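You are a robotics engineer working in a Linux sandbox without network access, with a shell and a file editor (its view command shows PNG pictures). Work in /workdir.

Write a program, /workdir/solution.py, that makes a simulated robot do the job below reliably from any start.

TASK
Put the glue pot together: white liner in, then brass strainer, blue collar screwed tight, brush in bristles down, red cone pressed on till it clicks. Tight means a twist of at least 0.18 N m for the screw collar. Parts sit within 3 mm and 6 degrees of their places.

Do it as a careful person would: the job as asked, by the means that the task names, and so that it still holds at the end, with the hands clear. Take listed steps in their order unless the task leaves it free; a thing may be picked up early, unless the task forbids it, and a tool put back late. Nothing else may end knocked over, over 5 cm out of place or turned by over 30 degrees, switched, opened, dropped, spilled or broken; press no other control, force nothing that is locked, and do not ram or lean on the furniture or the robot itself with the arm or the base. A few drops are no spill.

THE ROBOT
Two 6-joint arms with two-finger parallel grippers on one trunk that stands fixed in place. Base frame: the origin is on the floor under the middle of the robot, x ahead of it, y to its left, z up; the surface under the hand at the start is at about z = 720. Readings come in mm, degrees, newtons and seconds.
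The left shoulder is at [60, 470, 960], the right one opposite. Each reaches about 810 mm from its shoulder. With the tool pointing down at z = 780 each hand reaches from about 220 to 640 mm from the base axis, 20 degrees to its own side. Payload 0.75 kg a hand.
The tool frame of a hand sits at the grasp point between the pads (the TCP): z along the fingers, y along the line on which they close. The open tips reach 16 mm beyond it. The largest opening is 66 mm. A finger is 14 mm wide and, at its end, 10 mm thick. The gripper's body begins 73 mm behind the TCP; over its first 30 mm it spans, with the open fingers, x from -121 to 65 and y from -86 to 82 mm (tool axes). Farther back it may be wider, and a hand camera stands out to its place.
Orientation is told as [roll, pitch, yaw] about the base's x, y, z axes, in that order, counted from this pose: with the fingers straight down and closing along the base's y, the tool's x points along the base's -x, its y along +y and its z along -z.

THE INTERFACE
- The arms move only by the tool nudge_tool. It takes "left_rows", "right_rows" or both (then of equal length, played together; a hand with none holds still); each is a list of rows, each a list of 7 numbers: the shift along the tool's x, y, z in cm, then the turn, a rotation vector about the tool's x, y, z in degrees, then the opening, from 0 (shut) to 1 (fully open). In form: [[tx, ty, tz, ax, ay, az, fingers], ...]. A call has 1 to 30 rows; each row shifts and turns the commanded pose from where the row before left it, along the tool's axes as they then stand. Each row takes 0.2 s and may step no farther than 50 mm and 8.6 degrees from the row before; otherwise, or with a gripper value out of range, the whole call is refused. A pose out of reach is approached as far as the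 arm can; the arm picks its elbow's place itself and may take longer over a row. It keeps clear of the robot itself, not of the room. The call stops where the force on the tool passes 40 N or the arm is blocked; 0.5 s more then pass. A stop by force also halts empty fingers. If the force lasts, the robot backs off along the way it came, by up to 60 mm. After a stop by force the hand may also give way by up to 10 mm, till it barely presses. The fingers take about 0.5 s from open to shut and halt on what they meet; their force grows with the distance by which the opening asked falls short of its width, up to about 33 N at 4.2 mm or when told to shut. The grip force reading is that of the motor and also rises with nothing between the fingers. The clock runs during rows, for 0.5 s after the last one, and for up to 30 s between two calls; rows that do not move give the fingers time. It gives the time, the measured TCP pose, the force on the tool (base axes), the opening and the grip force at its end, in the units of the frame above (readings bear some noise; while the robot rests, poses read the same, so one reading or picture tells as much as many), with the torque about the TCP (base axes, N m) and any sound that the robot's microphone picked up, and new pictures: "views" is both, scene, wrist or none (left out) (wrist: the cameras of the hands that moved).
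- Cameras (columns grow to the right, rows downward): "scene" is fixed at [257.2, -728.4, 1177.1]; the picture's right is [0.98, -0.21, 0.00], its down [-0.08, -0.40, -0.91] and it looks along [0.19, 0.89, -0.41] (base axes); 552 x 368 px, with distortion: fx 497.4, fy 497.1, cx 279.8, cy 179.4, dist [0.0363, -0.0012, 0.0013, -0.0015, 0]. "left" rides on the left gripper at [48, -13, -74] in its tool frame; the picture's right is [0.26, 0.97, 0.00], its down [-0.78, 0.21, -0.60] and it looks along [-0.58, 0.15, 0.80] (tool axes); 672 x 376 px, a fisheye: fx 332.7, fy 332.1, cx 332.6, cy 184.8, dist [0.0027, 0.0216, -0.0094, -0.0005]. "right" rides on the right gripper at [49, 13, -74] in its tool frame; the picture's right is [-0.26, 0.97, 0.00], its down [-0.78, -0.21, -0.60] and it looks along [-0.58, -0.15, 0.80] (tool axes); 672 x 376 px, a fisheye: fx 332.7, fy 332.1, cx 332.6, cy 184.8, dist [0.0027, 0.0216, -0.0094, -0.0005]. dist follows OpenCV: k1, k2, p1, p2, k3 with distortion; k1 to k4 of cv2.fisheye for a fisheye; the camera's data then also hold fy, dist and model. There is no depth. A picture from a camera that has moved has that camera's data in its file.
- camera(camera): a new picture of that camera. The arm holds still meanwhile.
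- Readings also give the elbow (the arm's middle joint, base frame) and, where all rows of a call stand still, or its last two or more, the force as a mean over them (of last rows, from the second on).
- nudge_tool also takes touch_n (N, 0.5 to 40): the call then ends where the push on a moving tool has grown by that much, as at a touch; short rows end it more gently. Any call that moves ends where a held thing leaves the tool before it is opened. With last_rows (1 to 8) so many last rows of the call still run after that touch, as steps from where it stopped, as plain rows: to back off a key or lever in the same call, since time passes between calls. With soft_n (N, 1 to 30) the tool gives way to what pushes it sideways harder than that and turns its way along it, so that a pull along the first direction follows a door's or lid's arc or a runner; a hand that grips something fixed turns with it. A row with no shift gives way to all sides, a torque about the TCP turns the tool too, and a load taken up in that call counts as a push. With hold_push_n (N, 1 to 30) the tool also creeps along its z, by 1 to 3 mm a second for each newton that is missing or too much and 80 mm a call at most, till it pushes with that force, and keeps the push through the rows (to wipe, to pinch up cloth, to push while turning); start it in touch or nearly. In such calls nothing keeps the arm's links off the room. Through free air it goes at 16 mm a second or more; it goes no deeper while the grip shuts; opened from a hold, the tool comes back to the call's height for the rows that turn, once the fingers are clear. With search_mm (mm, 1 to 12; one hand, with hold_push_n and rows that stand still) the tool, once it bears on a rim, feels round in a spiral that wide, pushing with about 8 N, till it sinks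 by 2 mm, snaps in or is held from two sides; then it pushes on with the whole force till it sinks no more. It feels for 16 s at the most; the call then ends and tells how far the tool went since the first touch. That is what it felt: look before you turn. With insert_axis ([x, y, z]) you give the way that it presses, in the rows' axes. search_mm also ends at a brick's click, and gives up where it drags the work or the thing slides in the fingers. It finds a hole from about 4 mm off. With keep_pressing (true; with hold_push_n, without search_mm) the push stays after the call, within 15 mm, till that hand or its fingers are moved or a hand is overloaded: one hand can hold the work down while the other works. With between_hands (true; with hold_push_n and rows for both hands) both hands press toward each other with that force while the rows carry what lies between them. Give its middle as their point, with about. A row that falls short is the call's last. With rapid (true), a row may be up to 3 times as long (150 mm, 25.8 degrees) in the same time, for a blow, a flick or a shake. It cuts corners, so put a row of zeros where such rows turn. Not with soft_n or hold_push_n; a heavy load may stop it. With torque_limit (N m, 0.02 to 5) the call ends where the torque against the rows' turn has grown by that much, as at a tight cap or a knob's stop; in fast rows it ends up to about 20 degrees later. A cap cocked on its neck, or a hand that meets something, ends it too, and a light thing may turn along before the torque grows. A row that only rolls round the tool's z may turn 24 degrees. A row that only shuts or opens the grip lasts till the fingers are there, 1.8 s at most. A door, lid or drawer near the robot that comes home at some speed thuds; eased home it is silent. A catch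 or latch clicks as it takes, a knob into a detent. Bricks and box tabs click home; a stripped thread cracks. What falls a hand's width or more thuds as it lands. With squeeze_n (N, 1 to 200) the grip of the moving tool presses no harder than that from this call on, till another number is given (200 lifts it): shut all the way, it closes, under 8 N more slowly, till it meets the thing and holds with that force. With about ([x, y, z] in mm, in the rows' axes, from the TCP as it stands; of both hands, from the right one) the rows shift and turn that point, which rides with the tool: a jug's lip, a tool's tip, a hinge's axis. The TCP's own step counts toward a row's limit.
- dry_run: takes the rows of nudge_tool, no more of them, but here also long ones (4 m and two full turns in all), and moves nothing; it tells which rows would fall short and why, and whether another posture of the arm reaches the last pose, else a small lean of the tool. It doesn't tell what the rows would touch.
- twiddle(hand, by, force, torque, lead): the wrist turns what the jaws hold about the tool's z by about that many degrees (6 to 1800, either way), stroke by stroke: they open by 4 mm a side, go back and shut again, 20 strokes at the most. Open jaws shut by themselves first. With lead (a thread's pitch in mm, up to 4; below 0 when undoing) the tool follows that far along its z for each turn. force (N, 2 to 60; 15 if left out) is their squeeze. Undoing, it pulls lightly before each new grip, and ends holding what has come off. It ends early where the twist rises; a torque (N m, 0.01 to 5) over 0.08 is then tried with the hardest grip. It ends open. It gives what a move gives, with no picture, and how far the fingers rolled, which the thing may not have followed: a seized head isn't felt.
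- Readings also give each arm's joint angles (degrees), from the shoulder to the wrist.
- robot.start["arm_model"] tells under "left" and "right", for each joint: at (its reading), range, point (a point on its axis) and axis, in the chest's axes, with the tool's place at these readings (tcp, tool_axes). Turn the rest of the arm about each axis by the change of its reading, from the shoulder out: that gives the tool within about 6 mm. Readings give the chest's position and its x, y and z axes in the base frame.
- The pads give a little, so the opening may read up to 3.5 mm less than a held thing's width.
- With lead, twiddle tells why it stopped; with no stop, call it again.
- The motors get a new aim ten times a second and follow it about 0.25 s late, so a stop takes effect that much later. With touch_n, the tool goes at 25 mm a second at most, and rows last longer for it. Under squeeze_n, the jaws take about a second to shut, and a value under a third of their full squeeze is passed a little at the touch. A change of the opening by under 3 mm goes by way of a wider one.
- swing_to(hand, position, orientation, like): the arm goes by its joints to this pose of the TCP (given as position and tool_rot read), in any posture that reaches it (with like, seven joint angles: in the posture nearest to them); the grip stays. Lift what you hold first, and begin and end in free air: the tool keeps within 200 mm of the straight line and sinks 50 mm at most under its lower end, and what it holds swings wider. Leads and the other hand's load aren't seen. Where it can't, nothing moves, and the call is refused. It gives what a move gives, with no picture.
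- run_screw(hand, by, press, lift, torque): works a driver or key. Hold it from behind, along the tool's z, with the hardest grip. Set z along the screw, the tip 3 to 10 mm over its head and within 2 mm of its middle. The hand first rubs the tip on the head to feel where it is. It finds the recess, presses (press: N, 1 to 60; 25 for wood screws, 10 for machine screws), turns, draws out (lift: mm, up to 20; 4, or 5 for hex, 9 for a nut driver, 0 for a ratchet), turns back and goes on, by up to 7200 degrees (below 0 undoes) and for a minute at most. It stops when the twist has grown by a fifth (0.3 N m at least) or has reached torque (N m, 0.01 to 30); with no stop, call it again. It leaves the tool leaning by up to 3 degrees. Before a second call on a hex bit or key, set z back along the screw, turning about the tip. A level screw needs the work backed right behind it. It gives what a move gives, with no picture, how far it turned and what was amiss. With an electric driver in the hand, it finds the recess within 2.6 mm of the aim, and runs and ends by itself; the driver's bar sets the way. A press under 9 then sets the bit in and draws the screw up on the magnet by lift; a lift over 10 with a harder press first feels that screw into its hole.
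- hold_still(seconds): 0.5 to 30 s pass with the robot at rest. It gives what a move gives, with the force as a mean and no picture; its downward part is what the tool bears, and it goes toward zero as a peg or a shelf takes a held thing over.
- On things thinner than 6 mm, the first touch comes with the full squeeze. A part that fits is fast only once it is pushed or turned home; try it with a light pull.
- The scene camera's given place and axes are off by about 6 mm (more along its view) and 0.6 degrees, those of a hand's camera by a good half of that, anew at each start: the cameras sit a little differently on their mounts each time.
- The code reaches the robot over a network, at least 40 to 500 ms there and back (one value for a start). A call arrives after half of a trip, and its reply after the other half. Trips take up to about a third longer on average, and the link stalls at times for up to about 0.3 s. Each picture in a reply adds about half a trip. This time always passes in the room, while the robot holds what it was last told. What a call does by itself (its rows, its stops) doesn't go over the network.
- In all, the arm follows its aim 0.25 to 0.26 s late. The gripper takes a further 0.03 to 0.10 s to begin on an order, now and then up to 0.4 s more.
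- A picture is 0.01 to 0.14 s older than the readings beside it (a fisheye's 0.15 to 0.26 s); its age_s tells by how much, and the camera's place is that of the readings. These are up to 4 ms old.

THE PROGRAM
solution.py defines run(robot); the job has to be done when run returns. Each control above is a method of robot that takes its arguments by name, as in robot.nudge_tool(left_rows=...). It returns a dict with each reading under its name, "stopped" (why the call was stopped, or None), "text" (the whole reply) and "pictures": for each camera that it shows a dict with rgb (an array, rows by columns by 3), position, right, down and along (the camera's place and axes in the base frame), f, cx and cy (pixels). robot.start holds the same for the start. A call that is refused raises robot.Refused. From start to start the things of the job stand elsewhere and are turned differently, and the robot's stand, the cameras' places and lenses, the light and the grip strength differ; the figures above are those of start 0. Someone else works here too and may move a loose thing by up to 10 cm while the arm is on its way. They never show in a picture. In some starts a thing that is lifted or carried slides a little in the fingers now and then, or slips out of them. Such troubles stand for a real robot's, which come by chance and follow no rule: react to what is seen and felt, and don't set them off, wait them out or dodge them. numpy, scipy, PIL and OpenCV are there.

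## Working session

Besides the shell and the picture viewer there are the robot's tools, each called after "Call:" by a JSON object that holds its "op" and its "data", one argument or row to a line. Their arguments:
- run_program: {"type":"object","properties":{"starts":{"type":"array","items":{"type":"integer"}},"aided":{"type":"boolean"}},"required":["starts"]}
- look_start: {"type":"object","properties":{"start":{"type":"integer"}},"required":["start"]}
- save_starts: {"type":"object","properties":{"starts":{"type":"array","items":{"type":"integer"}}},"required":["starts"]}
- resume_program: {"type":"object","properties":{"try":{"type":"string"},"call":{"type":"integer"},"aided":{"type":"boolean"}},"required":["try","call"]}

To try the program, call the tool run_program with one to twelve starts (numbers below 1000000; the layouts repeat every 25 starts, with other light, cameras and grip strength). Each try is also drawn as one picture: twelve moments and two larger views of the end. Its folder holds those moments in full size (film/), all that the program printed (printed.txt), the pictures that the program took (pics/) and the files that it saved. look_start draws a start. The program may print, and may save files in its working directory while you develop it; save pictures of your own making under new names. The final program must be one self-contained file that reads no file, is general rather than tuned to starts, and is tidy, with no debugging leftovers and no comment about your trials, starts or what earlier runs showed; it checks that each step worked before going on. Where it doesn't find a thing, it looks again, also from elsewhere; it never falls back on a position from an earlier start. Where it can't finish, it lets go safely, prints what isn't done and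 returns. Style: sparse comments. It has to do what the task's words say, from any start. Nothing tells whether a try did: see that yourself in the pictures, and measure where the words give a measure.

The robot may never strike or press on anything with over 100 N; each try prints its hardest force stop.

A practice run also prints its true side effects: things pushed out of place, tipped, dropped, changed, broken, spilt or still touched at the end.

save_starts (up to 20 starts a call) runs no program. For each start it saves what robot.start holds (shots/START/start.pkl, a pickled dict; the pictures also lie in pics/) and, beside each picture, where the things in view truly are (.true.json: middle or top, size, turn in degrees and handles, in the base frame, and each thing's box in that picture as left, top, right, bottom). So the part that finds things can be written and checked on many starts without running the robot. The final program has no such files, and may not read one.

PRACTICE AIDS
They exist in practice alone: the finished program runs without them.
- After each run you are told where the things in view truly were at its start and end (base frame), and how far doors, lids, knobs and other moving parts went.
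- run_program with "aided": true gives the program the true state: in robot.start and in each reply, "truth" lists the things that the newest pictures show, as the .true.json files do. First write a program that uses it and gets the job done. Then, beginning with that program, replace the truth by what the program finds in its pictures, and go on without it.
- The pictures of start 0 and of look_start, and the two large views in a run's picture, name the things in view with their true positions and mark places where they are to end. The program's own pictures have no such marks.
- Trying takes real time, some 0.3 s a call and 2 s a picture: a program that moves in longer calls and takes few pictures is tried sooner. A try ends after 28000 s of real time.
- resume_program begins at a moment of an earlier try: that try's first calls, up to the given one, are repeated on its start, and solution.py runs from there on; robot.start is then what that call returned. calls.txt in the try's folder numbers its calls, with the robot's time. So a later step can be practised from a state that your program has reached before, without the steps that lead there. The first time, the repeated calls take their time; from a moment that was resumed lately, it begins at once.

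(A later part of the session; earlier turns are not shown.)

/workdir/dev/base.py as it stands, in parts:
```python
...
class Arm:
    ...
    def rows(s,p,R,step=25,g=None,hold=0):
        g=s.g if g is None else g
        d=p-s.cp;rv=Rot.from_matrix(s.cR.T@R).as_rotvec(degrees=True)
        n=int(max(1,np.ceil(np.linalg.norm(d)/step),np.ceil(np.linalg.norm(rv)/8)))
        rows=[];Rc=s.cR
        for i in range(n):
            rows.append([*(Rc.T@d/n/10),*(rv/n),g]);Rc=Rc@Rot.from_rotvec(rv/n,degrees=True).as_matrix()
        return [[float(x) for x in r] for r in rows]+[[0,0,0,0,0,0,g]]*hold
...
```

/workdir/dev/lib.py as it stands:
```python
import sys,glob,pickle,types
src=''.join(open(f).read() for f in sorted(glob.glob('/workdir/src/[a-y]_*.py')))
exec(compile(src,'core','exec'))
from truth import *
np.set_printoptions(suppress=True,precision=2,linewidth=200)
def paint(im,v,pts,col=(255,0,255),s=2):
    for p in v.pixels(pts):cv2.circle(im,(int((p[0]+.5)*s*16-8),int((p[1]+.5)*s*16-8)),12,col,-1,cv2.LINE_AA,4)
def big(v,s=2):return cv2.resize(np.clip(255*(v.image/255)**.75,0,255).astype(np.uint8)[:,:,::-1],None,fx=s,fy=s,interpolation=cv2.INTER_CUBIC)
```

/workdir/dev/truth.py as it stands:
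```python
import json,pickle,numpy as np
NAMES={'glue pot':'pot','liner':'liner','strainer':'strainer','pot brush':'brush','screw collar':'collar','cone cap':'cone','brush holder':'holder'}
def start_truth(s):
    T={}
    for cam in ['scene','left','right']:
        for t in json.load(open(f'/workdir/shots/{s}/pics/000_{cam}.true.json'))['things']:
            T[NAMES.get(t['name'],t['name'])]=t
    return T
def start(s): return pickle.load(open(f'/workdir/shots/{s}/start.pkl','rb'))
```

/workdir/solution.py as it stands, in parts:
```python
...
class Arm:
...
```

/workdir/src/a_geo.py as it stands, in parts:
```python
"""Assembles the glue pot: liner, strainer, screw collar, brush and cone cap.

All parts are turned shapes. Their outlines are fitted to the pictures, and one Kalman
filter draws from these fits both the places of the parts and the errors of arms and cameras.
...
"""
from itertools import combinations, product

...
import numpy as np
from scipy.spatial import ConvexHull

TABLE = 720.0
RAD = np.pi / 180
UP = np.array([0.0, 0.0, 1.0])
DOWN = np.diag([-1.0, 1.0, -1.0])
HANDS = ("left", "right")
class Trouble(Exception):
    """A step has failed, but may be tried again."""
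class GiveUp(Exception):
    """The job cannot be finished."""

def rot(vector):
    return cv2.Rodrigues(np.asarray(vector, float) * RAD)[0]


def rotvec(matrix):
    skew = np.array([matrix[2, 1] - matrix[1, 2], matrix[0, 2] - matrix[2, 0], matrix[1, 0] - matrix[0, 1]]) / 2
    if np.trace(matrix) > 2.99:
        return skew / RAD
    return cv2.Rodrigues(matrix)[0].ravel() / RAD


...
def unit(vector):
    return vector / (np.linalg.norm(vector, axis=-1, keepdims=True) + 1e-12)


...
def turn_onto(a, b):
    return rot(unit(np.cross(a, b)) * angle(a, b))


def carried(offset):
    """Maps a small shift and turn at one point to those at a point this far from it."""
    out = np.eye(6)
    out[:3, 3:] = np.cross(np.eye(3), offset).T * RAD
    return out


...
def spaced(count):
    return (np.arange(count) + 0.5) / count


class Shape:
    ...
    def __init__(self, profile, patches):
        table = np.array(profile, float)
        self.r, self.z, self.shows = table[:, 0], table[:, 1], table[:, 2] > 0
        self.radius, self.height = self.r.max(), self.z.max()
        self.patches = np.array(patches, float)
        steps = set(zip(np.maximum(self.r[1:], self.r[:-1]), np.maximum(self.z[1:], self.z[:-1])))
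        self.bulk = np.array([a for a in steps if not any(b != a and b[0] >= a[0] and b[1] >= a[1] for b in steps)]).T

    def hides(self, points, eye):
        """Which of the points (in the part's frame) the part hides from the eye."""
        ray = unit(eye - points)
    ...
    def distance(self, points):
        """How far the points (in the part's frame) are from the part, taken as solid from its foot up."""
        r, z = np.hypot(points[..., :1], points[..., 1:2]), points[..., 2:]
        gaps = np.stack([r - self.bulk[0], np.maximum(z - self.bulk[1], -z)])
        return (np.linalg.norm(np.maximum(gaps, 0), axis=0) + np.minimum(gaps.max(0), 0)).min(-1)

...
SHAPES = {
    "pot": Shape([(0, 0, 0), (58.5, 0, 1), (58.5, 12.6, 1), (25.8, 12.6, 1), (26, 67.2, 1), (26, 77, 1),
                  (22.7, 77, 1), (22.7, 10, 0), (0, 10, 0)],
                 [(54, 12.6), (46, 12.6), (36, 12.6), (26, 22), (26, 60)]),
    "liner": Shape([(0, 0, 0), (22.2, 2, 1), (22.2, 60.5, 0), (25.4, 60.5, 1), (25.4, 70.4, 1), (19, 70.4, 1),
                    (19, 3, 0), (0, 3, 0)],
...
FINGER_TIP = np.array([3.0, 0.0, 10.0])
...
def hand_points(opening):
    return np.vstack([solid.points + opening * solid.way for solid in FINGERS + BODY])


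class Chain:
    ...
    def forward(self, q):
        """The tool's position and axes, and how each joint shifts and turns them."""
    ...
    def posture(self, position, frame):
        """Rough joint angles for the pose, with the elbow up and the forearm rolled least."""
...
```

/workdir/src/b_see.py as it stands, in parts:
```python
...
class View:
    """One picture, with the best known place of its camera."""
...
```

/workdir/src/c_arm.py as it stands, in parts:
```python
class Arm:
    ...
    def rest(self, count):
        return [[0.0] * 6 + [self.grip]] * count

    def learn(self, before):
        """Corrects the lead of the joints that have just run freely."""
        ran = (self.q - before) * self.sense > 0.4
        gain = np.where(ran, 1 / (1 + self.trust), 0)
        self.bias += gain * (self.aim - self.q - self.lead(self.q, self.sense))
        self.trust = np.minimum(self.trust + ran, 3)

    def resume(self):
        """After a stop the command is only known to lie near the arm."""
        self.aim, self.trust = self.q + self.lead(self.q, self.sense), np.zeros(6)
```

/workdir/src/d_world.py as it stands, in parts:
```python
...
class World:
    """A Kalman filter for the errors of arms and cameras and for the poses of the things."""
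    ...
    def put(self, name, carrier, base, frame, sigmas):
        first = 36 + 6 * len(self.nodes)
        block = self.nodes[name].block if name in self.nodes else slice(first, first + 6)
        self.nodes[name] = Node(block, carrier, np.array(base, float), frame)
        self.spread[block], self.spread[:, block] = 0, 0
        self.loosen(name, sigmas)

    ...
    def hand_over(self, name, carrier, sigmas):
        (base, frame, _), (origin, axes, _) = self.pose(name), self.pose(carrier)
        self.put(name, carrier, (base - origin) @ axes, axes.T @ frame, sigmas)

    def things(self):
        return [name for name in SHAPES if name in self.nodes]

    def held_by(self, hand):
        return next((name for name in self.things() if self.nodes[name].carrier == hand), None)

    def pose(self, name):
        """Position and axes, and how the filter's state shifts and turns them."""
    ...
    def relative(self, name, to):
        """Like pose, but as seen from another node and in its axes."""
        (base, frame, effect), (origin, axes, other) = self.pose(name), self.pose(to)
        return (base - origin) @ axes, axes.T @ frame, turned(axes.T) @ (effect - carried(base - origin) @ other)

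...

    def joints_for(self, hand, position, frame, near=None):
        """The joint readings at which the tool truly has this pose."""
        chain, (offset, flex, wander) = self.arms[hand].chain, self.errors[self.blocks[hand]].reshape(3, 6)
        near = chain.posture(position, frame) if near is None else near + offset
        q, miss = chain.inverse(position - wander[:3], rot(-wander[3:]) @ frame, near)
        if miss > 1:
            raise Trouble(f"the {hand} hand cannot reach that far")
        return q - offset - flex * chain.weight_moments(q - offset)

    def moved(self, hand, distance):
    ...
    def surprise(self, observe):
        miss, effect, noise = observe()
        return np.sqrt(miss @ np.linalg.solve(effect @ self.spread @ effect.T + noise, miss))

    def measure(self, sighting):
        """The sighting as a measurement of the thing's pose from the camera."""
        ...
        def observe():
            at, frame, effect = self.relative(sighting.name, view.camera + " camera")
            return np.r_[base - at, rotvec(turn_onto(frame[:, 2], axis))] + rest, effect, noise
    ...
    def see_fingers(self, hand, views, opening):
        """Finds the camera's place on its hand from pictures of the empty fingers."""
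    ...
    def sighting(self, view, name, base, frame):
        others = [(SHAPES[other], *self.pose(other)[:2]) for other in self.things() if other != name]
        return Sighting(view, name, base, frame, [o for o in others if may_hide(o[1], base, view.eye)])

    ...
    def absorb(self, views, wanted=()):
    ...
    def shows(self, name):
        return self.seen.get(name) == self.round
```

```bash
cd /workdir; cat > src/e_rig.py <<'E'
def leaning(heading, tilt):
    """Tool axes with the fingers down, leant by tilt towards the heading."""
    return rot([0, 0, heading]) @ rot([0, -tilt, 0]) @ DOWN


def bearing(vector):
    return np.arctan2(vector[1], vector[0]) / RAD


def eased(count):
    return (1 - np.cos(np.pi * np.arange(1, count + 1) / count)) / 2


class Rig:
    """Moves the hands by their true poses and keeps the world up to date."""
    REACH = 592

    def __init__(self, robot):
        self.robot = robot
        self.arms = {hand: Arm(hand, robot.start) for hand in HANDS}
        self.world = World(self.arms, robot.start)
        self.report = ""

    def read(self, reply):
        for hand, arm in self.arms.items():
            position, frame = arm.position, arm.frame
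            arm.read(reply)
            self.world.moved(hand, np.linalg.norm(np.r_[arm.position - position, 3 * rotvec(frame.T @ arm.frame)]))
        self.report = reply["text"]

    def pictures(self, *cameras):
        views = []
        for camera in cameras:
            reply = self.robot.camera(camera=camera)
            self.read(reply)
            views.append(View(camera, reply["pictures"][camera]))
        return views

    def look(self, *cameras, wanted=()):
        self.world.absorb(self.pictures(*cameras), wanted)

    def play(self, hand, rows, free=True, **options):
        """Plays the rows, and returns why they were cut short, if they were."""
        arm = self.arms[hand]
        before = arm.q
        for first in range(0, len(rows), 30):
            reply = self.robot.nudge_tool(**{hand + "_rows": rows[first:first + 30]}, **options)
            self.read(reply)
            if reply["stopped"] or "out of reach" in reply["text"]:
                arm.resume()
                return reply["stopped"] or "out of reach"
        if free:
            arm.learn(before)
        return None

    def follow(self, hand, path, **options):
        arm = self.arms[hand]
        return self.play(hand, arm.follow(path) + arm.rest(1), **options)

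    def grip(self, hand, opening, **options):
        arm = self.arms[hand]
        arm.grip = float(np.clip(opening / 66, 0, 1))
        self.play(hand, arm.rest(2), **options)

    def line(self, hand, start, end, pace, q):
        """Joint angles along the straight way between two poses."""
        shift, turn = end[0] - start[0], rotvec(end[1] @ start[1].T)
        path = []
        for share in eased(1 + int(1.5 * np.linalg.norm(np.r_[shift, 5 * turn]) / pace)):
            frame = rot(share * turn) @ start[1]
            q = self.world.joints_for(hand, self.within_reach(hand, start[0] + share * shift, frame), frame, q)
            path.append(q)
        return path

    def within_reach(self, hand, position, frame):
        chain = self.arms[hand].chain
        out = position + frame @ chain.wrist - chain.shoulder
        excess = np.hypot(*out[:2]) - np.sqrt(max((self.REACH + 8) ** 2 - out[2] ** 2, 0))
        return position - max(excess, 0) * unit(out * [1, 1, 0])

    def shift(self, hand, position, frame, pace=12, **options):
        path = self.line(hand, self.world.pose(hand)[:2], (position, frame), pace, self.arms[hand].q)
        return self.follow(hand, path, **options)

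    def outline(self, hand, opening=None):
        """Points on the hand and on what it holds, in the tool frame."""
        points = hand_points(self.arms[hand].opening if opening is None else opening)
        held = self.world.held_by(hand)
        if held:
            node = self.world.nodes[held]
            points = np.vstack([points, SHAPES[held].hull @ node.frame.T + node.base])
        return points

    def obstacles(self, hand, spared=()):
        world = self.world
        return [(SHAPES[name], *world.pose(name)[:2]) for name in world.things()
                if name not in spared and world.nodes[name].carrier != hand]

    @staticmethod
    def clearance(points, obstacles):
        gap = 60.0
        for shape, base, frame in obstacles:
            near = points[np.abs(points - base).max(1) < 180]
            if len(near):
                gap = min(gap, shape.distance((near - base) @ frame).min())
        return gap

    def travel(self, hand, position, frame):
        """Goes up, across and down to the pose, no higher than it takes to stay clear of everything."""
        world, arm = self.world, self.arms[hand]
        start, points, obstacles = world.pose(hand)[:2], self.outline(hand), self.obstacles(hand)
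        origin, axes = world.pose(other(hand))[:2]
        neighbour = cKDTree(self.outline(other(hand)) @ axes.T + origin)

        def gap(q):
            at, axes, _ = arm.chain.forward(q + world.offsets(hand))
            placed = points @ axes.T + at
            return min(self.clearance(placed, obstacles), placed[:, 2].min() - TABLE + 10,
                       neighbour.query(placed[::5], distance_upper_bound=100)[0].min() - 15)

        best, margin = None, -np.inf
        for level in min(start[0][2], position[2]) + np.arange(0, 260, 20):
            above, beyond = ((np.r_[p[:2], max(p[2], level)], f) for p, f in (start, (position, frame)))
            rise = self.line(hand, start, above, 25, arm.q) if level > start[0][2] else [arm.q]
            top = world.joints_for(hand, self.within_reach(hand, *beyond), frame)
            sink = self.line(hand, beyond, (position, frame), 25, top) if level > position[2] else []
            count = 2 + int(np.abs((top - rise[-1]) * [1, 1, 1, 0.6, 0.6, 0.4]).max() / 2.5)
            across = list(rise[-1] + eased(count)[:, None] * (top - rise[-1]))
            least = min(map(gap, across[::2] + [top]))
            if least > margin:
                best, margin = rise + across + sink, least
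            if margin > 22:
                break
        if margin < 5:
            raise Trouble(f"there is no free way for the {hand} hand")
        stop = self.follow(hand, best)
        if stop:
            raise Trouble(stop)

    def strain(self, hand, position, frame, points, obstacles, rise):
        """How awkward a pose is that has to be left straight upwards; infinite if it is impossible."""
        chain = self.arms[hand].chain
        stretch = max(chain.stretch(position + height * UP, frame) for height in (0, rise))
        if stretch > self.REACH:
            return np.inf
        low, high = (chain.posture(position + height * UP, frame) for height in (0, rise))
        room = min(np.min([q - chain.limits[:, 0], chain.limits[:, 1] - q]) for q in (low, high))
        bend = min(abs(low[4]), abs(high[4]))
        if room < 6 or bend < 14 or low[4] * high[4] < 0 or np.abs(low - high).max() > 50:
            return np.inf
        placed = points @ frame.T + position
        gap = min(self.clearance(placed, obstacles), 4 * (placed[:, 2].min() - TABLE) + 2)
        if gap < 4:
            return np.inf
        return (0.25 * max(stretch - 550, 0) + 0.5 * max(28 - bend, 0) + 0.06 * max(28 - gap, 0) ** 2
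                + 0.08 * abs(low[3]) + 0.03 * abs(low[5]))


E
python - <<'E'
s=open('/workdir/src/a_geo.py').read()
s=s.replace('import ConvexHull','import ConvexHull, cKDTree')
s=s.replace('''def rot(vector):''','''def other(hand):
    return HANDS[hand == "left"]


def rot(vector):''')
s=s.replace('''for b in steps)]).T
''','''for b in steps)]).T
        self.hull = np.array([[r * np.cos(phi), r * np.sin(phi), z] for r, top in self.bulk.T
                              for z in (0, top / 2, top) for phi in 2 * np.pi * spaced(12)])
''')
open('/workdir/src/a_geo.py','w').write(s)
s=open('/workdir/src/d_world.py').read()
s=s.replace('''    def joints_for(''','''    def offsets(self, hand):
        return self.errors[self.blocks[hand]][:6]

    def joints_for(''')
s=s.replace('''(SHAPES[other], *self.pose(other)[:2]) for other in self.things() if other != name]''','''(SHAPES[thing], *self.pose(thing)[:2]) for thing in self.things() if thing != name]''')
s=s.replace('''            at, frame, effect = self.relative(sighting''','''            at, frame, effect = self.relative(sighting''')
s=s.replace('''(origin, axes, other) = self.pose(name), self.pose(to)''','''(origin, axes, own) = self.pose(name), self.pose(to)''').replace('carried(base - origin) @ other)','carried(base - origin) @ own)')
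open('/workdir/src/d_world.py','w').write(s)
E
cat > src/f_job.py <<'E'
Part = namedtuple("Part", "hold width mouth release seat")
# Heights in mm: where the part is held, and those of its foot over the pot's as it enters, is let go and sits.
PARTS = {
    "liner": Part(hold=64, width=50.8, mouth=77, release=22, seat=16.5),
    "strainer": Part(hold=65, width=49.6, mouth=87, release=31, seat=25.5),
    "collar": Part(hold=18, width=59.2, mouth=95, release=78, seat=69),
    "brush": Part(hold=95, width=15.8, mouth=109, release=33, seat=30),
    "cone": Part(hold=15, width=42, mouth=144, release=108, seat=99),
}


def grasp_pose(name, base, frame, heading, tilt):
    axes = frame @ leaning(heading, tilt)
    return base + PARTS[name].hold * frame[:, 2] - axes @ FINGER_TIP, axes


def holding_pose(held, base, axis, near):
    """The tool pose closest to near that brings a held part's foot to base and its axis along axis."""
    axes = turn_onto(near @ held[1][:, 2], axis) @ near
    return base - axes @ held[0], axes


class Job:
    def __init__(self, robot):
        self.rig = Rig(robot)
        self.world = self.rig.world
        self.start = [View(camera, picture) for camera, picture in robot.start["pictures"].items()]

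    def survey(self):
        rig, world = self.rig, self.world
        world.absorb(sorted(self.start, key=lambda view: view.camera != "scene"))
        for hand in HANDS:
            side = np.sign(rig.arms[hand].chain.shoulder[1])
            views = [view for view in self.start if view.camera == hand]
            rig.travel(hand, np.array([330, 300 * side, 1050]), leaning(0, -35))
            views += rig.pictures(hand)
            rig.travel(hand, np.array([370, 200 * side, 990]), leaning(-40 * side, 0))
            views += rig.pictures(hand)
            world.absorb(views[-1:], SHAPES)
            world.see_fingers(hand, views, rig.arms[hand].opening)
            self.stand_by(hand)
            rig.look(hand, wanted=SHAPES)

    def stand_by(self, hand):
        """Takes the hand out of the way, with its camera on the pot."""
        side = np.sign(self.rig.arms[hand].chain.shoulder[1])
        pot = self.world.pose("pot")[0] if "pot" in self.world.nodes else np.array([450, 0, TABLE])
        position = np.array([360, side * max(370, side * pot[1] + 300), 990])
        towards = pot + 50 * UP - position
        tilt = np.clip(np.arctan2(np.hypot(*towards[:2]) + 60, 60 - towards[2]) / RAD - 38, 0, 25)
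        if np.linalg.norm(self.world.pose(hand)[0] - position) > 40:
            self.rig.travel(hand, position, leaning(bearing(towards), tilt))

    def best_grasp(self, name, hand, tilt):
        rig, (base, frame, _) = self.rig, self.world.pose(name)
        points, obstacles = hand_points(min(66, PARTS[name].width + 22)), rig.obstacles(hand, [name])
        frame = turn_onto(UP, frame[:, 2])
        return min((rig.strain(hand, *grasp_pose(name, base, frame, heading, tilt), points, obstacles, 70), heading)
                   for heading in range(-180, 180, 10))

    def best_delivery(self, name, hand, held):
        rig, part, pot = self.rig, PARTS[name], self.world.pose("pot")[0]
        points, obstacles = hand_points(min(66, part.width + 16)), rig.obstacles(hand, [name, "pot", *self.seated()])
        upright = turn_onto(DOWN @ held[1][:, 2], UP) @ DOWN
        frames = [rot([0, 0, heading]) @ upright for heading in range(-180, 180, 10)]
        costs = [rig.strain(hand, pot + part.seat * UP - frame @ held[0], frame, points, obstacles,
                            part.mouth + 25 - part.seat) for frame in frames]
        return min(costs), frames[np.argmin(costs)]

    def seated(self):
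        return [name for name in self.world.things() if self.world.nodes[name].carrier == "pot"]

    def plan(self, name):
        best = (np.inf,)
        for tilt, hand in product(range(0, 60, 5), HANDS):
            if tilt < best[0]:
                position, axes = grasp_pose(name, np.zeros(3), np.eye(3), 0, tilt)
                cost, heading = self.best_grasp(name, hand, tilt)
                cost += tilt + self.best_delivery(name, hand, (-position @ axes, axes.T))[0]
                best = min(best, (cost, hand, heading, tilt))
        if best[0] == np.inf:
            raise GiveUp(f"the {name} cannot be brought to the pot")
        return best[1:]

    def settle(self, hand, goal, point, tolerance, tries=5, **options):
        """Corrects the hand until this point of the tool is over its goal, and about as high."""
        for attempt in range(tries + 1):
            (position, frame), (at, axes, _) = goal(), self.world.pose(hand)
            miss = position + frame @ point - at - axes @ point
            if (np.hypot(*miss[:2]) < tolerance and -2 < miss[2] < 3
                    and np.linalg.norm(rotvec(frame @ axes.T)) < 0.5 + tolerance) or attempt == tries:
                return np.hypot(*miss[:2])
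            stop = self.rig.shift(hand, position - (miss[2] * UP if 0 < miss[2] < 3 else 0), frame, **options)
            if stop:
                raise Trouble(stop)

    def pick(self, name):
        rig, world, part = self.rig, self.world, PARTS[name]
        hand, heading, tilt = self.plan(name)
        self.stand_by(other(hand))
        planned = world.pose(name)[0]

        def goal(height):
            base, frame, _ = world.pose(name)
            position, axes = grasp_pose(name, base, turn_onto(UP, frame[:, 2]), heading, tilt)
            return position + height * UP, axes

        def check():
            rig.look(hand, wanted=[name])
            if not world.shows(name):
                rig.look(other(hand), "scene", wanted=[name])
            if not world.shows(name) or np.linalg.norm(world.pose(name)[0] - planned) > 15:
                raise Trouble(f"the {name} is not where it was")

        rig.arms[hand].grip = min(1, (part.width + 22) / 66)
        above = SHAPES[name].height - part.hold + 14
        position, axes = goal(above + 20)
        rig.travel(hand, rig.within_reach(hand, position - 70 * np.sin(tilt * RAD) * unit(axes[:, 2] * [1, 1, 0]), axes), axes)
        check()
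        self.settle(hand, lambda: goal(above), FINGER_TIP, 2)
        check()
        self.settle(hand, lambda: goal(above - 5), FINGER_TIP, 1)
        self.settle(hand, lambda: goal(0), FINGER_TIP, 1.2)
        rig.look(hand, wanted=[name])
        self.settle(hand, lambda: goal(0), FINGER_TIP, 0.8)
        rig.grip(hand, 0)
        world.hand_over(name, hand, [1.5, 0.5, 1.5, 1.5, 2, 1.5])
        rig.look(hand)
        position, axes, _ = world.pose(hand)
        rig.shift(hand, position + 25 * UP, axes)
        rig.look(hand)
        return hand

    def deliver(self, name, hand):
        rig, world, part = self.rig, self.world, PARTS[name]
        held = world.nodes[name]
        near = self.best_delivery(name, hand, (held.base, held.frame))[1]

        def goal(height):
            base, frame, _ = world.pose("pot")
            return holding_pose((held.base, held.frame), base + height * frame[:, 2], frame[:, 2], near)

        rig.travel(hand, *goal(part.mouth + 25))
        rig.look(hand, other(hand), "scene", wanted=["pot"])
        self.settle(hand, lambda: goal(part.mouth + 10), held.base, 1)
        rig.look(hand, other(hand), "scene", wanted=["pot"])
        self.settle(hand, lambda: goal(part.mouth + 4), held.base, 0.5)
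        rig.look(hand, other(hand), wanted=["pot"])
        rig.shift(hand, *goal(part.mouth - 10), pace=4, touch_n=10)
        rig.look(hand, other(hand), wanted=["pot"])
        rig.shift(hand, *goal(part.release), pace=6, touch_n=10)
        rig.look(hand, other(hand), wanted=["pot"])
        rig.grip(hand, part.width + 16)
        world.put(name, "pot", part.seat * UP, np.eye(3), [0.4, 0.4, 5, 0.5, 0.5, 0.1])
        position, axes, _ = world.pose(hand)
        rig.shift(hand, position + 50 * UP, axes)
        rig.look(hand, other(hand), "scene", wanted=["pot"])


def run(robot):
    job = Job(robot)
    job.survey()
    for name in ("liner", "strainer", "collar"):
        job.deliver(name, job.pick(name))
E
sed -i 's/^from itertools import/from collections import namedtuple\nfrom itertools import/' src/a_geo.py
cat > dev/z_dev.py <<'E'


# ---- development wrapper ----
import pickle, time, traceback, os, sys
cv2.setNumThreads(1)
np.set_printoptions(suppress=True, precision=1, linewidth=220)
_NAMES = {'glue pot': 'pot', 'liner': 'liner', 'strainer': 'strainer', 'pot brush': 'brush', 'screw collar': 'collar', 'cone cap': 'cone', 'brush holder': 'holder'}
_LOG = []
_T = {}


def _strip(r):
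    r = dict(r)
    r['pictures'] = {c: {k: v for k, v in p.items() if k != 'rgb'} for c, p in (r.get('pictures') or {}).items()}
    return r


class _Spy:
    def __init__(s, robot):
        s.robot, s.start, s.Refused, s.n = robot, robot.start, robot.Refused, 0
        _LOG.append(('start', {}, _strip(robot.start)))

    def __getattr__(s, m):
        def call(**kw):
            r = getattr(s.robot, m)(**kw)
            s.n += 1
            _LOG.append((m, kw, _strip(r)))
            for t in r.get('truth') or []:
                if t['name'] in _NAMES: _T[_NAMES[t['name']]] = (s.n, t)
            extra = [l for l in r['text'].split('\n') if not l.startswith(('left_', 'right_', 'chest', 'time')) and 'joints allow' not in l and 'camera' not in l]
            if m != 'camera':
                h = kw.get('hand') or ('left' if 'left_rows' in kw else 'right')
                opts = {k: v for k, v in kw.items() if not k.endswith('_rows') and k != 'hand'}
                print(f"#{s.n} t{r['time']} {m[:5]} {h[0]} n{len(kw.get(h + '_rows', []))} {opts or ''} p{np.array(r[h + '_position'])} F{np.array(r[h + '_wrist_force'])} Tz{r[h + '_wrist_torque'][2]} op{r[h + '_opening']}/{r[h + '_finger_force']} {extra or ''}")
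            elif extra: print(f'#{s.n}', extra)
            return r
        return call


def _wrap(cls, name, before=None, after=None):
    f = getattr(cls, name)

    def g(self, *a, **k):
        if before: before(self, *a, **k)
        out = f(self, *a, **k)
        if after: after(self, out, *a, **k)
        return out
    setattr(cls, name, g)


_S = []
_wrap(World, 'accept', before=lambda w, s, slack: _S.append(f"{s.view.camera[0]}:{s.name[:3]}({s.count},{s.match:.2f},{w.surprise(w.measure(s)):.1f})"))


def _after_absorb(w, out, views, wanted=()):
    print('    see', f'#{len(_LOG) - 1}', ' '.join(_S)); _S.clear()
    line = []
    for n in w.things():
        node = w.nodes[n]
        b, f, _ = w.pose(n)
        if node.carrier != 'table' or n == 'pot' or n in wanted and len(wanted) < 3:
            t = ''
            if n in _T and _T[n][0] > len(_LOG) - 1 - len(views):
                tt = _T[n][1]; t = f" T{(np.array(tt['centre']) - b - f[:, 2] * SHAPES[n].height / 2)}t{tt['tilt']}y{tt['yaw']:.0f}"
            rel = ''
            if node.carrier in HANDS:
                rel = f" in{node.base}{node.frame[:, 2] / RAD}"
                if 'pot' in w.nodes and np.linalg.norm(b[:2] - w.pose('pot')[0][:2]) < 30: rel += f" pot{b - w.pose('pot')[0]}"
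            if node.carrier == 'pot': rel = f" at{node.base}"
            line.append(f"{n[:3]}{'*' if w.shows(n) else '?'}{b}{f[:2, 2] / RAD}{rel}{t}")
    print('       ', ' | '.join(line))


_wrap(World, 'absorb', after=_after_absorb)
_wrap(World, 'see_fingers', before=lambda w, h, *a: print('cam before', w.nodes[h + ' camera'].base), after=lambda w, o, h, *a: print('cam after', w.nodes[h + ' camera'].base))
_wrap(Job, 'plan', after=lambda j, out, n, *a: print('PLAN', n, out))
_wrap(Job, 'settle', after=lambda j, out, *a, **k: print(f'    settled {out:.2f}'))
_run = run


def run(robot):
    t0 = time.time()
    spy = _Spy(robot)
    try:
        _run(spy)
    except Exception:
        print(traceback.format_exc())
    print('real', round(time.time() - t0), 'cpu', round(time.process_time()), 'calls', spy.n)
    pickle.dump(_LOG, open('log.pkl', 'wb'))
E
cat > build.sh <<'E'
#!/bin/bash
cd /workdir
cat src/[a-y]_*.py > solution.py
for f in "$@"; do cat dev/$f.py >> solution.py; done
python -m py_compile solution.py
E
chmod +x build.sh; ./build.sh z_dev
cd dev; cat > p0.py <<'E'
from lib import *
import time
class R:pass
for s in range(25):
    r=R();r.start=start(s);j=Job(r);T=start_truth(s)
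    for n in SHAPES:
        if n in T:j.world.put(n,'table',[*T[n]['centre'][:2],0],np.eye(3),[1]*6)
    t=time.time();out=[]
    for n in PARTS:
        try:out.append(f'{n[:3]} {j.plan(n)}')
        except GiveUp:out.append(n+' NONE')
        j.world.put(n,'pot',PARTS[n].seat*UP,np.eye(3),[1]*6)
    print(s,out,round(time.time()-t,1))
E
OMP_NUM_THREADS=1 python p0.py
```

```text
0 ["lin ('left', 50, 35)", "str ('left', -70, 35)", "col ('right', 40, 0)", "bru ('right', 60, 15)", "con ('right', 30, 0)"] 5.9
1 ["lin ('left', -40, 0)", "str ('left', -30, 0)", "col ('right', 40, 15)", "bru ('right', 50, 10)", "con ('right', 40, 5)"] 4.0
2 ["lin ('left', -30, 0)", "str ('left', -30, 0)", "col ('right', 70, 25)", "bru ('right', 40, 30)", "con ('left', -30, 15)"] 5.1
3 ["lin ('left', -30, 5)", "str ('left', -30, 0)", "col ('left', -70, 10)", "bru ('left', -40, 30)", "con ('right', 70, 30)"] 4.6
4 ["lin ('left', -40, 5)", "str ('left', -30, 15)", "col ('right', 40, 20)", "bru ('right', 40, 30)", "con ('right', 40, 35)"] 4.1
5 ["lin ('left', -50, 0)", "str ('left', -50, 40)", "col ('left', -80, 0)", "bru ('left', -60, 30)", "con ('left', -60, 10)"] 5.4
6 ["lin ('left', -20, 0)", "str ('left', -30, 0)", "col ('left', -40, 25)", "bru ('left', -40, 30)", "con ('right', 70, 25)"] 4.3
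7 ["lin ('left', -20, 0)", "str ('left', -50, 5)", "col ('left', -50, 30)", "bru ('left', -50, 40)", "con ('left', -50, 0)"] 6.3
8 ["lin ('left', -130, 35)", "str ('left', -90, 45)", "col ('right', 20, 5)", "bru ('left', -110, 40)", 'cone NONE'] 6.7
9 ["lin ('left', -30, 25)", "str ('left', -30, 15)", "col ('right', 120, 35)", "bru ('left', -30, 15)", "con ('right', 30, 35)"] 3.5
10 ["lin ('left', -30, 0)", "str ('left', -30, 5)", "col ('right', 40, 15)", "bru ('right', 30, 25)", "con ('right', 50, 20)"] 4.7
11 ["lin ('left', -40, 20)", "str ('left', -50, 20)", "col ('right', 50, 0)", "bru ('right', 40, 5)", "con ('right', 30, 0)"] 4.4
12 ["lin ('left', -40, 15)", "str ('left', -30, 15)", "col ('right', 30, 15)", "bru ('right', 40, 35)", "con ('right', 30, 15)"] 3.2
13 ["lin ('left', -30, 10)", "str ('left', -30, 20)", "col ('right', -180, 25)", "bru ('left', -40, 15)", "con ('right', 0, 30)"] 4.0
14 ["lin ('left', -40, 0)", "str ('left', -40, 0)", "col ('right', 50, 15)", "bru ('left', -40, 0)", "con ('right', 50, 20)"] 3.7
15 ["lin ('left', -30, 25)", "str ('left', -40, 15)", "col ('right', 80, 5)", "bru ('right', 30, 15)", "con ('right', 30, 20)"] 3.7
16 ["lin ('left', -30, 5)", "str ('right', 30, 30)", "col ('left', -50, 20)", "bru ('left', -30, 20)", "con ('right', 120, 30)"] 4.6
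17 ["lin ('left', -30, 5)", "str ('left', -30, 0)", "col ('right', 0, 15)", "bru ('right', 40, 20)", "con ('right', 30, 15)"] 5.5
18 ['liner NONE', "str ('right', 50, 15)", 'collar NONE', "bru ('right', 60, 25)", "con ('right', 40, 15)"] 7.1
19 ["lin ('left', -40, 30)", "str ('left', 0, 35)", "col ('right', 50, 10)", "bru ('right', 30, 30)", "con ('right', 20, 20)"] 3.8
20 ["lin ('left', -40, 0)", "str ('left', -20, 0)", "col ('left', -110, 0)", "bru ('left', -60, 15)", "con ('left', -50, 20)"] 2.9
21 ["lin ('left', -30, 5)", "str ('left', -40, 5)", "col ('right', 40, 10)", "bru ('right', 30, 20)", "con ('left', -10, 10)"] 3.7
22 ["lin ('left', -40, 0)", "str ('left', -20, 0)", "col ('right', 100, 15)", "bru ('left', -60, 5)", "con ('left', 30, 0)"] 3.2
23 ["lin ('right', 70, 20)", "str ('right', 50, 15)", "col ('right', 40, 0)", "bru ('right', 30, 0)", "con ('right', 10, 0)"] 3.2
24 ["lin ('left', -70, 30)", "str ('left', -40, 30)", "col ('right', 70, 20)", "bru ('left', -30, 35)", "con ('right', 40, 10)"] 5.2
```

Call:
{"op": "run_program", "data": {
  "starts": [0,1],
  "aided": true
}}

```text
start 0: the program ran to its end; ended at 8 s after 2 calls; force stops 0; side effects: none; picture: runs/007_start0/film.png
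truly, at the start (base frame, mm): glue pot middle [457.0, -91.0, 759.0], turned -86.0 degrees; liner middle [526.0, 185.0, 755.0], turned -6.0 degrees; strainer middle [539.0, 60.0, 755.0], turned -27.0 degrees; pot brush middle [414.0, 47.0, 777.0], turned 87.0 degrees; screw collar middle [444.0, -239.0, 740.0], turned 71.0 degrees; cone cap middle [533.0, -221.0, 748.0], turned 46.0 degrees; brush holder middle [592.0, -60.0, 749.0], turned -90.0 degrees; gluer switch middle [682.0, 205.0, 831.0], turned to -45.0 degrees (shut -45.0, open 45.0); belt switch middle [682.0, 262.0, 831.0], turned to -45.0 degrees (shut -45.0, open 45.0); belt speed dial middle [682.0, 319.0, 831.0], turned to -45.0 degrees (shut -45.0, open 45.0)
truly, at the end (base frame, mm): glue pot middle [457.0, -91.0, 759.0], turned -86.0 degrees; liner middle [526.0, 185.0, 755.0], turned -6.0 degrees; strainer middle [539.0, 60.0, 755.0], turned -27.0 degrees; pot brush middle [414.0, 47.0, 777.0], turned 87.0 degrees; screw collar middle [444.0, -239.0, 740.0], turned 71.0 degrees; cone cap middle [533.0, -221.0, 748.0], turned 46.0 degrees; brush holder middle [592.0, -60.0, 749.0], turned -90.0 degrees; belt speed dial middle [682.0, 319.0, 831.0], turned to -45.0 degrees (shut -45.0, open 45.0); belt switch middle [682.0, 262.0, 831.0], turned to -45.0 degrees (shut -45.0, open 45.0); heater switch middle [682.0, 376.0, 831.0], turned to -45.0 degrees (shut -45.0, open 45.0); gluer switch middle [682.0, 205.0, 831.0], turned to -45.0 degrees (shut -45.0, open 45.0); temperature dial middle [682.0, 433.0, 831.0], turned to 0.0 degrees (shut -45.0, open 45.0)
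truly, parts that move: gluer switch turns from -45 (shut) to 45 (open) degrees: -45 at the start, -45 to -45 on the way, -45 at the end; belt switch turns from -45 (shut) to 45 (open) degrees: -45 at the start, -45 to -45 on the way, -45 at the end; belt speed dial turns from -45 (shut) to 45 (open) degrees: -45 at the start, -45 to -45 on the way, -45 at the end; heater switch turns from -45 (shut) to 45 (open) degrees: -45 at the start, -45 to -45 on the way, -45 at the end; temperature dial turns from -45 (shut) to 45 (open) degrees: 0 at the start, 0 to 0 on the way, 0 at the end
    see #0 s:pot(226,0.91,0.8) s:lin(81,0.95,0.6) s:str(85,0.77,2.5) s:col(137,0.92,2.0) s:bru(64,0.97,4.0) s:con(52,1.00,2.2) r:pot(225,0.80,1.1) r:lin(54,0.91,1.7) r:str(27,0.84,1.1) r:col(161,0.92,2.6) r:bru(83,0.91,2.2) r:con(60,1.00,1.2) l:pot(106,0.83,1.6) l:lin(130,0.87,1.6) l:str(116,0.83,1.3) l:col(95,0.93,1.6) l:bru(80,0.83,1.0)
        pot*[452.8 -94.2 719.1][-0.  0.]
#1 t8.1 nudge l n15  p[ 335.4  304.9 1042.3] F[ 7.3 -3.9  1.7] Tz0.01 op65.9/0.0 
#2 ['taken']
Traceback (most recent call last):
  File "solution.py", line 1241, in run
    _run(spy)
    ~~~~^^^^^
  File "solution.py", line 1154, in run
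    job.survey()
    ~~~~~~~~~~^^
  File "solution.py", line 1028, in survey
    views += rig.pictures(hand)
             ~~~~~~~~~~~~^^^^^^
  File "solution.py", line 869, in pictures
    self.read(reply)
    ~~~~~~~~~^^^^^^^
  File "solution.py", line 861, in read
    arm.read(reply)
    ~~~~~~~~^^^^^^^
  File "solution.py", line 561, in read
    self.position = np.array(reply[self.hand + "_position"], float)
                             ~~~~~^^^^^^^^^^^^^^^^^^^^^^^^^
KeyError: 'left_position'

real 12 cpu 5 calls 2

start 1: the program ran to its end; ended at 9 s after 2 calls; force stops 0; side effects: none; picture: runs/007_start1/film.png
truly, at the start (base frame, mm): glue pot middle [359.0, 35.0, 759.0], turned -81.0 degrees; liner middle [495.0, 143.0, 755.0], turned -8.0 degrees; strainer middle [436.0, 223.0, 755.0], turned -126.0 degrees; pot brush middle [329.0, -109.0, 777.0], turned -15.0 degrees; screw collar middle [492.0, -49.0, 740.0], turned -70.0 degrees; cone cap middle [403.0, -137.0, 748.0], turned -76.0 degrees; gluer switch middle [582.0, 305.0, 831.0], turned to -45.0 degrees (shut -45.0, open 45.0); belt switch middle [582.0, 362.0, 831.0], turned to -45.0 degrees (shut -45.0, open 45.0); belt speed dial middle [582.0, 419.0, 831.0], turned to -45.0 degrees (shut -45.0, open 45.0); heater switch middle [582.0, 476.0, 831.0], turned to -45.0 degrees (shut -45.0, open 45.0); brush holder middle [492.0, 40.0, 749.0], turned -90.0 degrees; temperature dial middle [582.0, 533.0, 831.0], turned to 0.0 degrees (shut -45.0, open 45.0)
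truly, at the end (base frame, mm): glue pot middle [359.0, 35.0, 759.0], turned -81.0 degrees; liner middle [495.0, 143.0, 755.0], turned -8.0 degrees; strainer middle [436.0, 223.0, 755.0], turned -126.0 degrees; pot brush middle [329.0, -109.0, 777.0], turned -15.0 degrees; screw collar middle [492.0, -49.0, 740.0], turned -70.0 degrees; cone cap middle [403.0, -137.0, 748.0], turned -76.0 degrees; gluer switch middle [582.0, 305.0, 831.0], turned to -45.0 degrees (shut -45.0, open 45.0); belt switch middle [582.0, 362.0, 831.0], turned to -45.0 degrees (shut -45.0, open 45.0); belt speed dial middle [582.0, 419.0, 831.0], turned to -45.0 degrees (shut -45.0, open 45.0); brush holder middle [492.0, 40.0, 749.0], turned -90.0 degrees; heater switch middle [582.0, 476.0, 831.0], turned to -45.0 degrees (shut -45.0, open 45.0); temperature dial middle [582.0, 533.0, 831.0], turned to 0.0 degrees (shut -45.0, open 45.0)
truly, parts that move: gluer switch turns from -45 (shut) to 45 (open) degrees: -45 at the start, -45 to -45 on the way, -45 at the end; belt switch turns from -45 (shut) to 45 (open) degrees: -45 at the start, -45 to -45 on the way, -45 at the end; belt speed dial turns from -45 (shut) to 45 (open) degrees: -45 at the start, -45 to -45 on the way, -45 at the end; heater switch turns from -45 (shut) to 45 (open) degrees: -45 at the start, -45 to -45 on the way, -45 at the end; temperature dial turns from -45 (shut) to 45 (open) degrees: 0 at the start, 0 to 0 on the way, 0 at the end
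    see #0 s:pot(218,0.91,0.7) s:lin(82,0.86,0.5) s:str(79,0.84,3.1) s:col(102,0.90,1.7) s:bru(78,0.95,4.0) s:con(50,1.00,2.6) s:hol(78,0.93,1.1) r:str(96,0.88,2.4) r:col(155,0.90,3.6) r:bru(74,0.84,2.6) r:con(71,0.98,1.0) l:pot(108,0.88,3.5) l:lin(45,0.78,2.7) l:str(137,0.81,1.0) l:col(74,0.95,2.3) l:hol(55,0.99,1.2)
        pot*[350.7  34.8 718.8][0. 0.]
#1 t8.2 nudge l n13  p[ 336.9  296.6 1057.1] F[-6.1  3.  -2.6] Tz0.02 op65.9/0.0 
#2 ['taken']
Traceback (most recent call last):
  File "solution.py", line 1241, in run
    _run(spy)
    ~~~~^^^^^
  File "solution.py", line 1154, in run
    job.survey()
    ~~~~~~~~~~^^
  File "solution.py", line 1028, in survey
    views += rig.pictures(hand)
             ~~~~~~~~~~~~^^^^^^
  File "solution.py", line 869, in pictures
    self.read(reply)
    ~~~~~~~~~^^^^^^^
  File "solution.py", line 861, in read
    arm.read(reply)
    ~~~~~~~~^^^^^^^
  File "solution.py", line 561, in read
    self.position = np.array(reply[self.hand + "_position"], float)
                             ~~~~~^^^^^^^^^^^^^^^^^^^^^^^^^
KeyError: 'left_position'

real 14 cpu 6 calls 2
```

```bash
cd /workdir; python - <<'E'
s=open('src/e_rig.py').read()
a=s.index('    def pictures(');b=s.index('    def look(')
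s=s[:a]+'''    def pictures(self, *cameras):
        hands = [hand for hand in HANDS if hand in cameras]
        views = "wrist" if "scene" not in cameras else "both" if hands else "scene"
        reply = self.robot.nudge_tool(views=views, **{hand + "_rows": self.arms[hand].rest(1) for hand in hands or HANDS})
        self.read(reply)
        return [View(camera, reply["pictures"][camera]) for camera in cameras]

'''+s[b:]
s=s.replace("arm.follow(path) + arm.rest(1)","arm.follow(path) + arm.rest(1)")
open('src/e_rig.py','w').write(s)
s=open('dev/z_dev.py').read()
s=s.replace("if m != 'camera':","if 'views' not in kw:").replace("_T[n][0] > len(_LOG) - 1 - len(views)","_T[n][0] == len(_LOG) - 1")
open('dev/z_dev.py','w').write(s)
E
./build.sh z_dev; wc -l src/*
```

```text
  270 src/a_geo.py
  276 src/b_see.py
   66 src/c_arm.py
  222 src/d_world.py
  157 src/e_rig.py
  164 src/f_job.py
 1155 total
```

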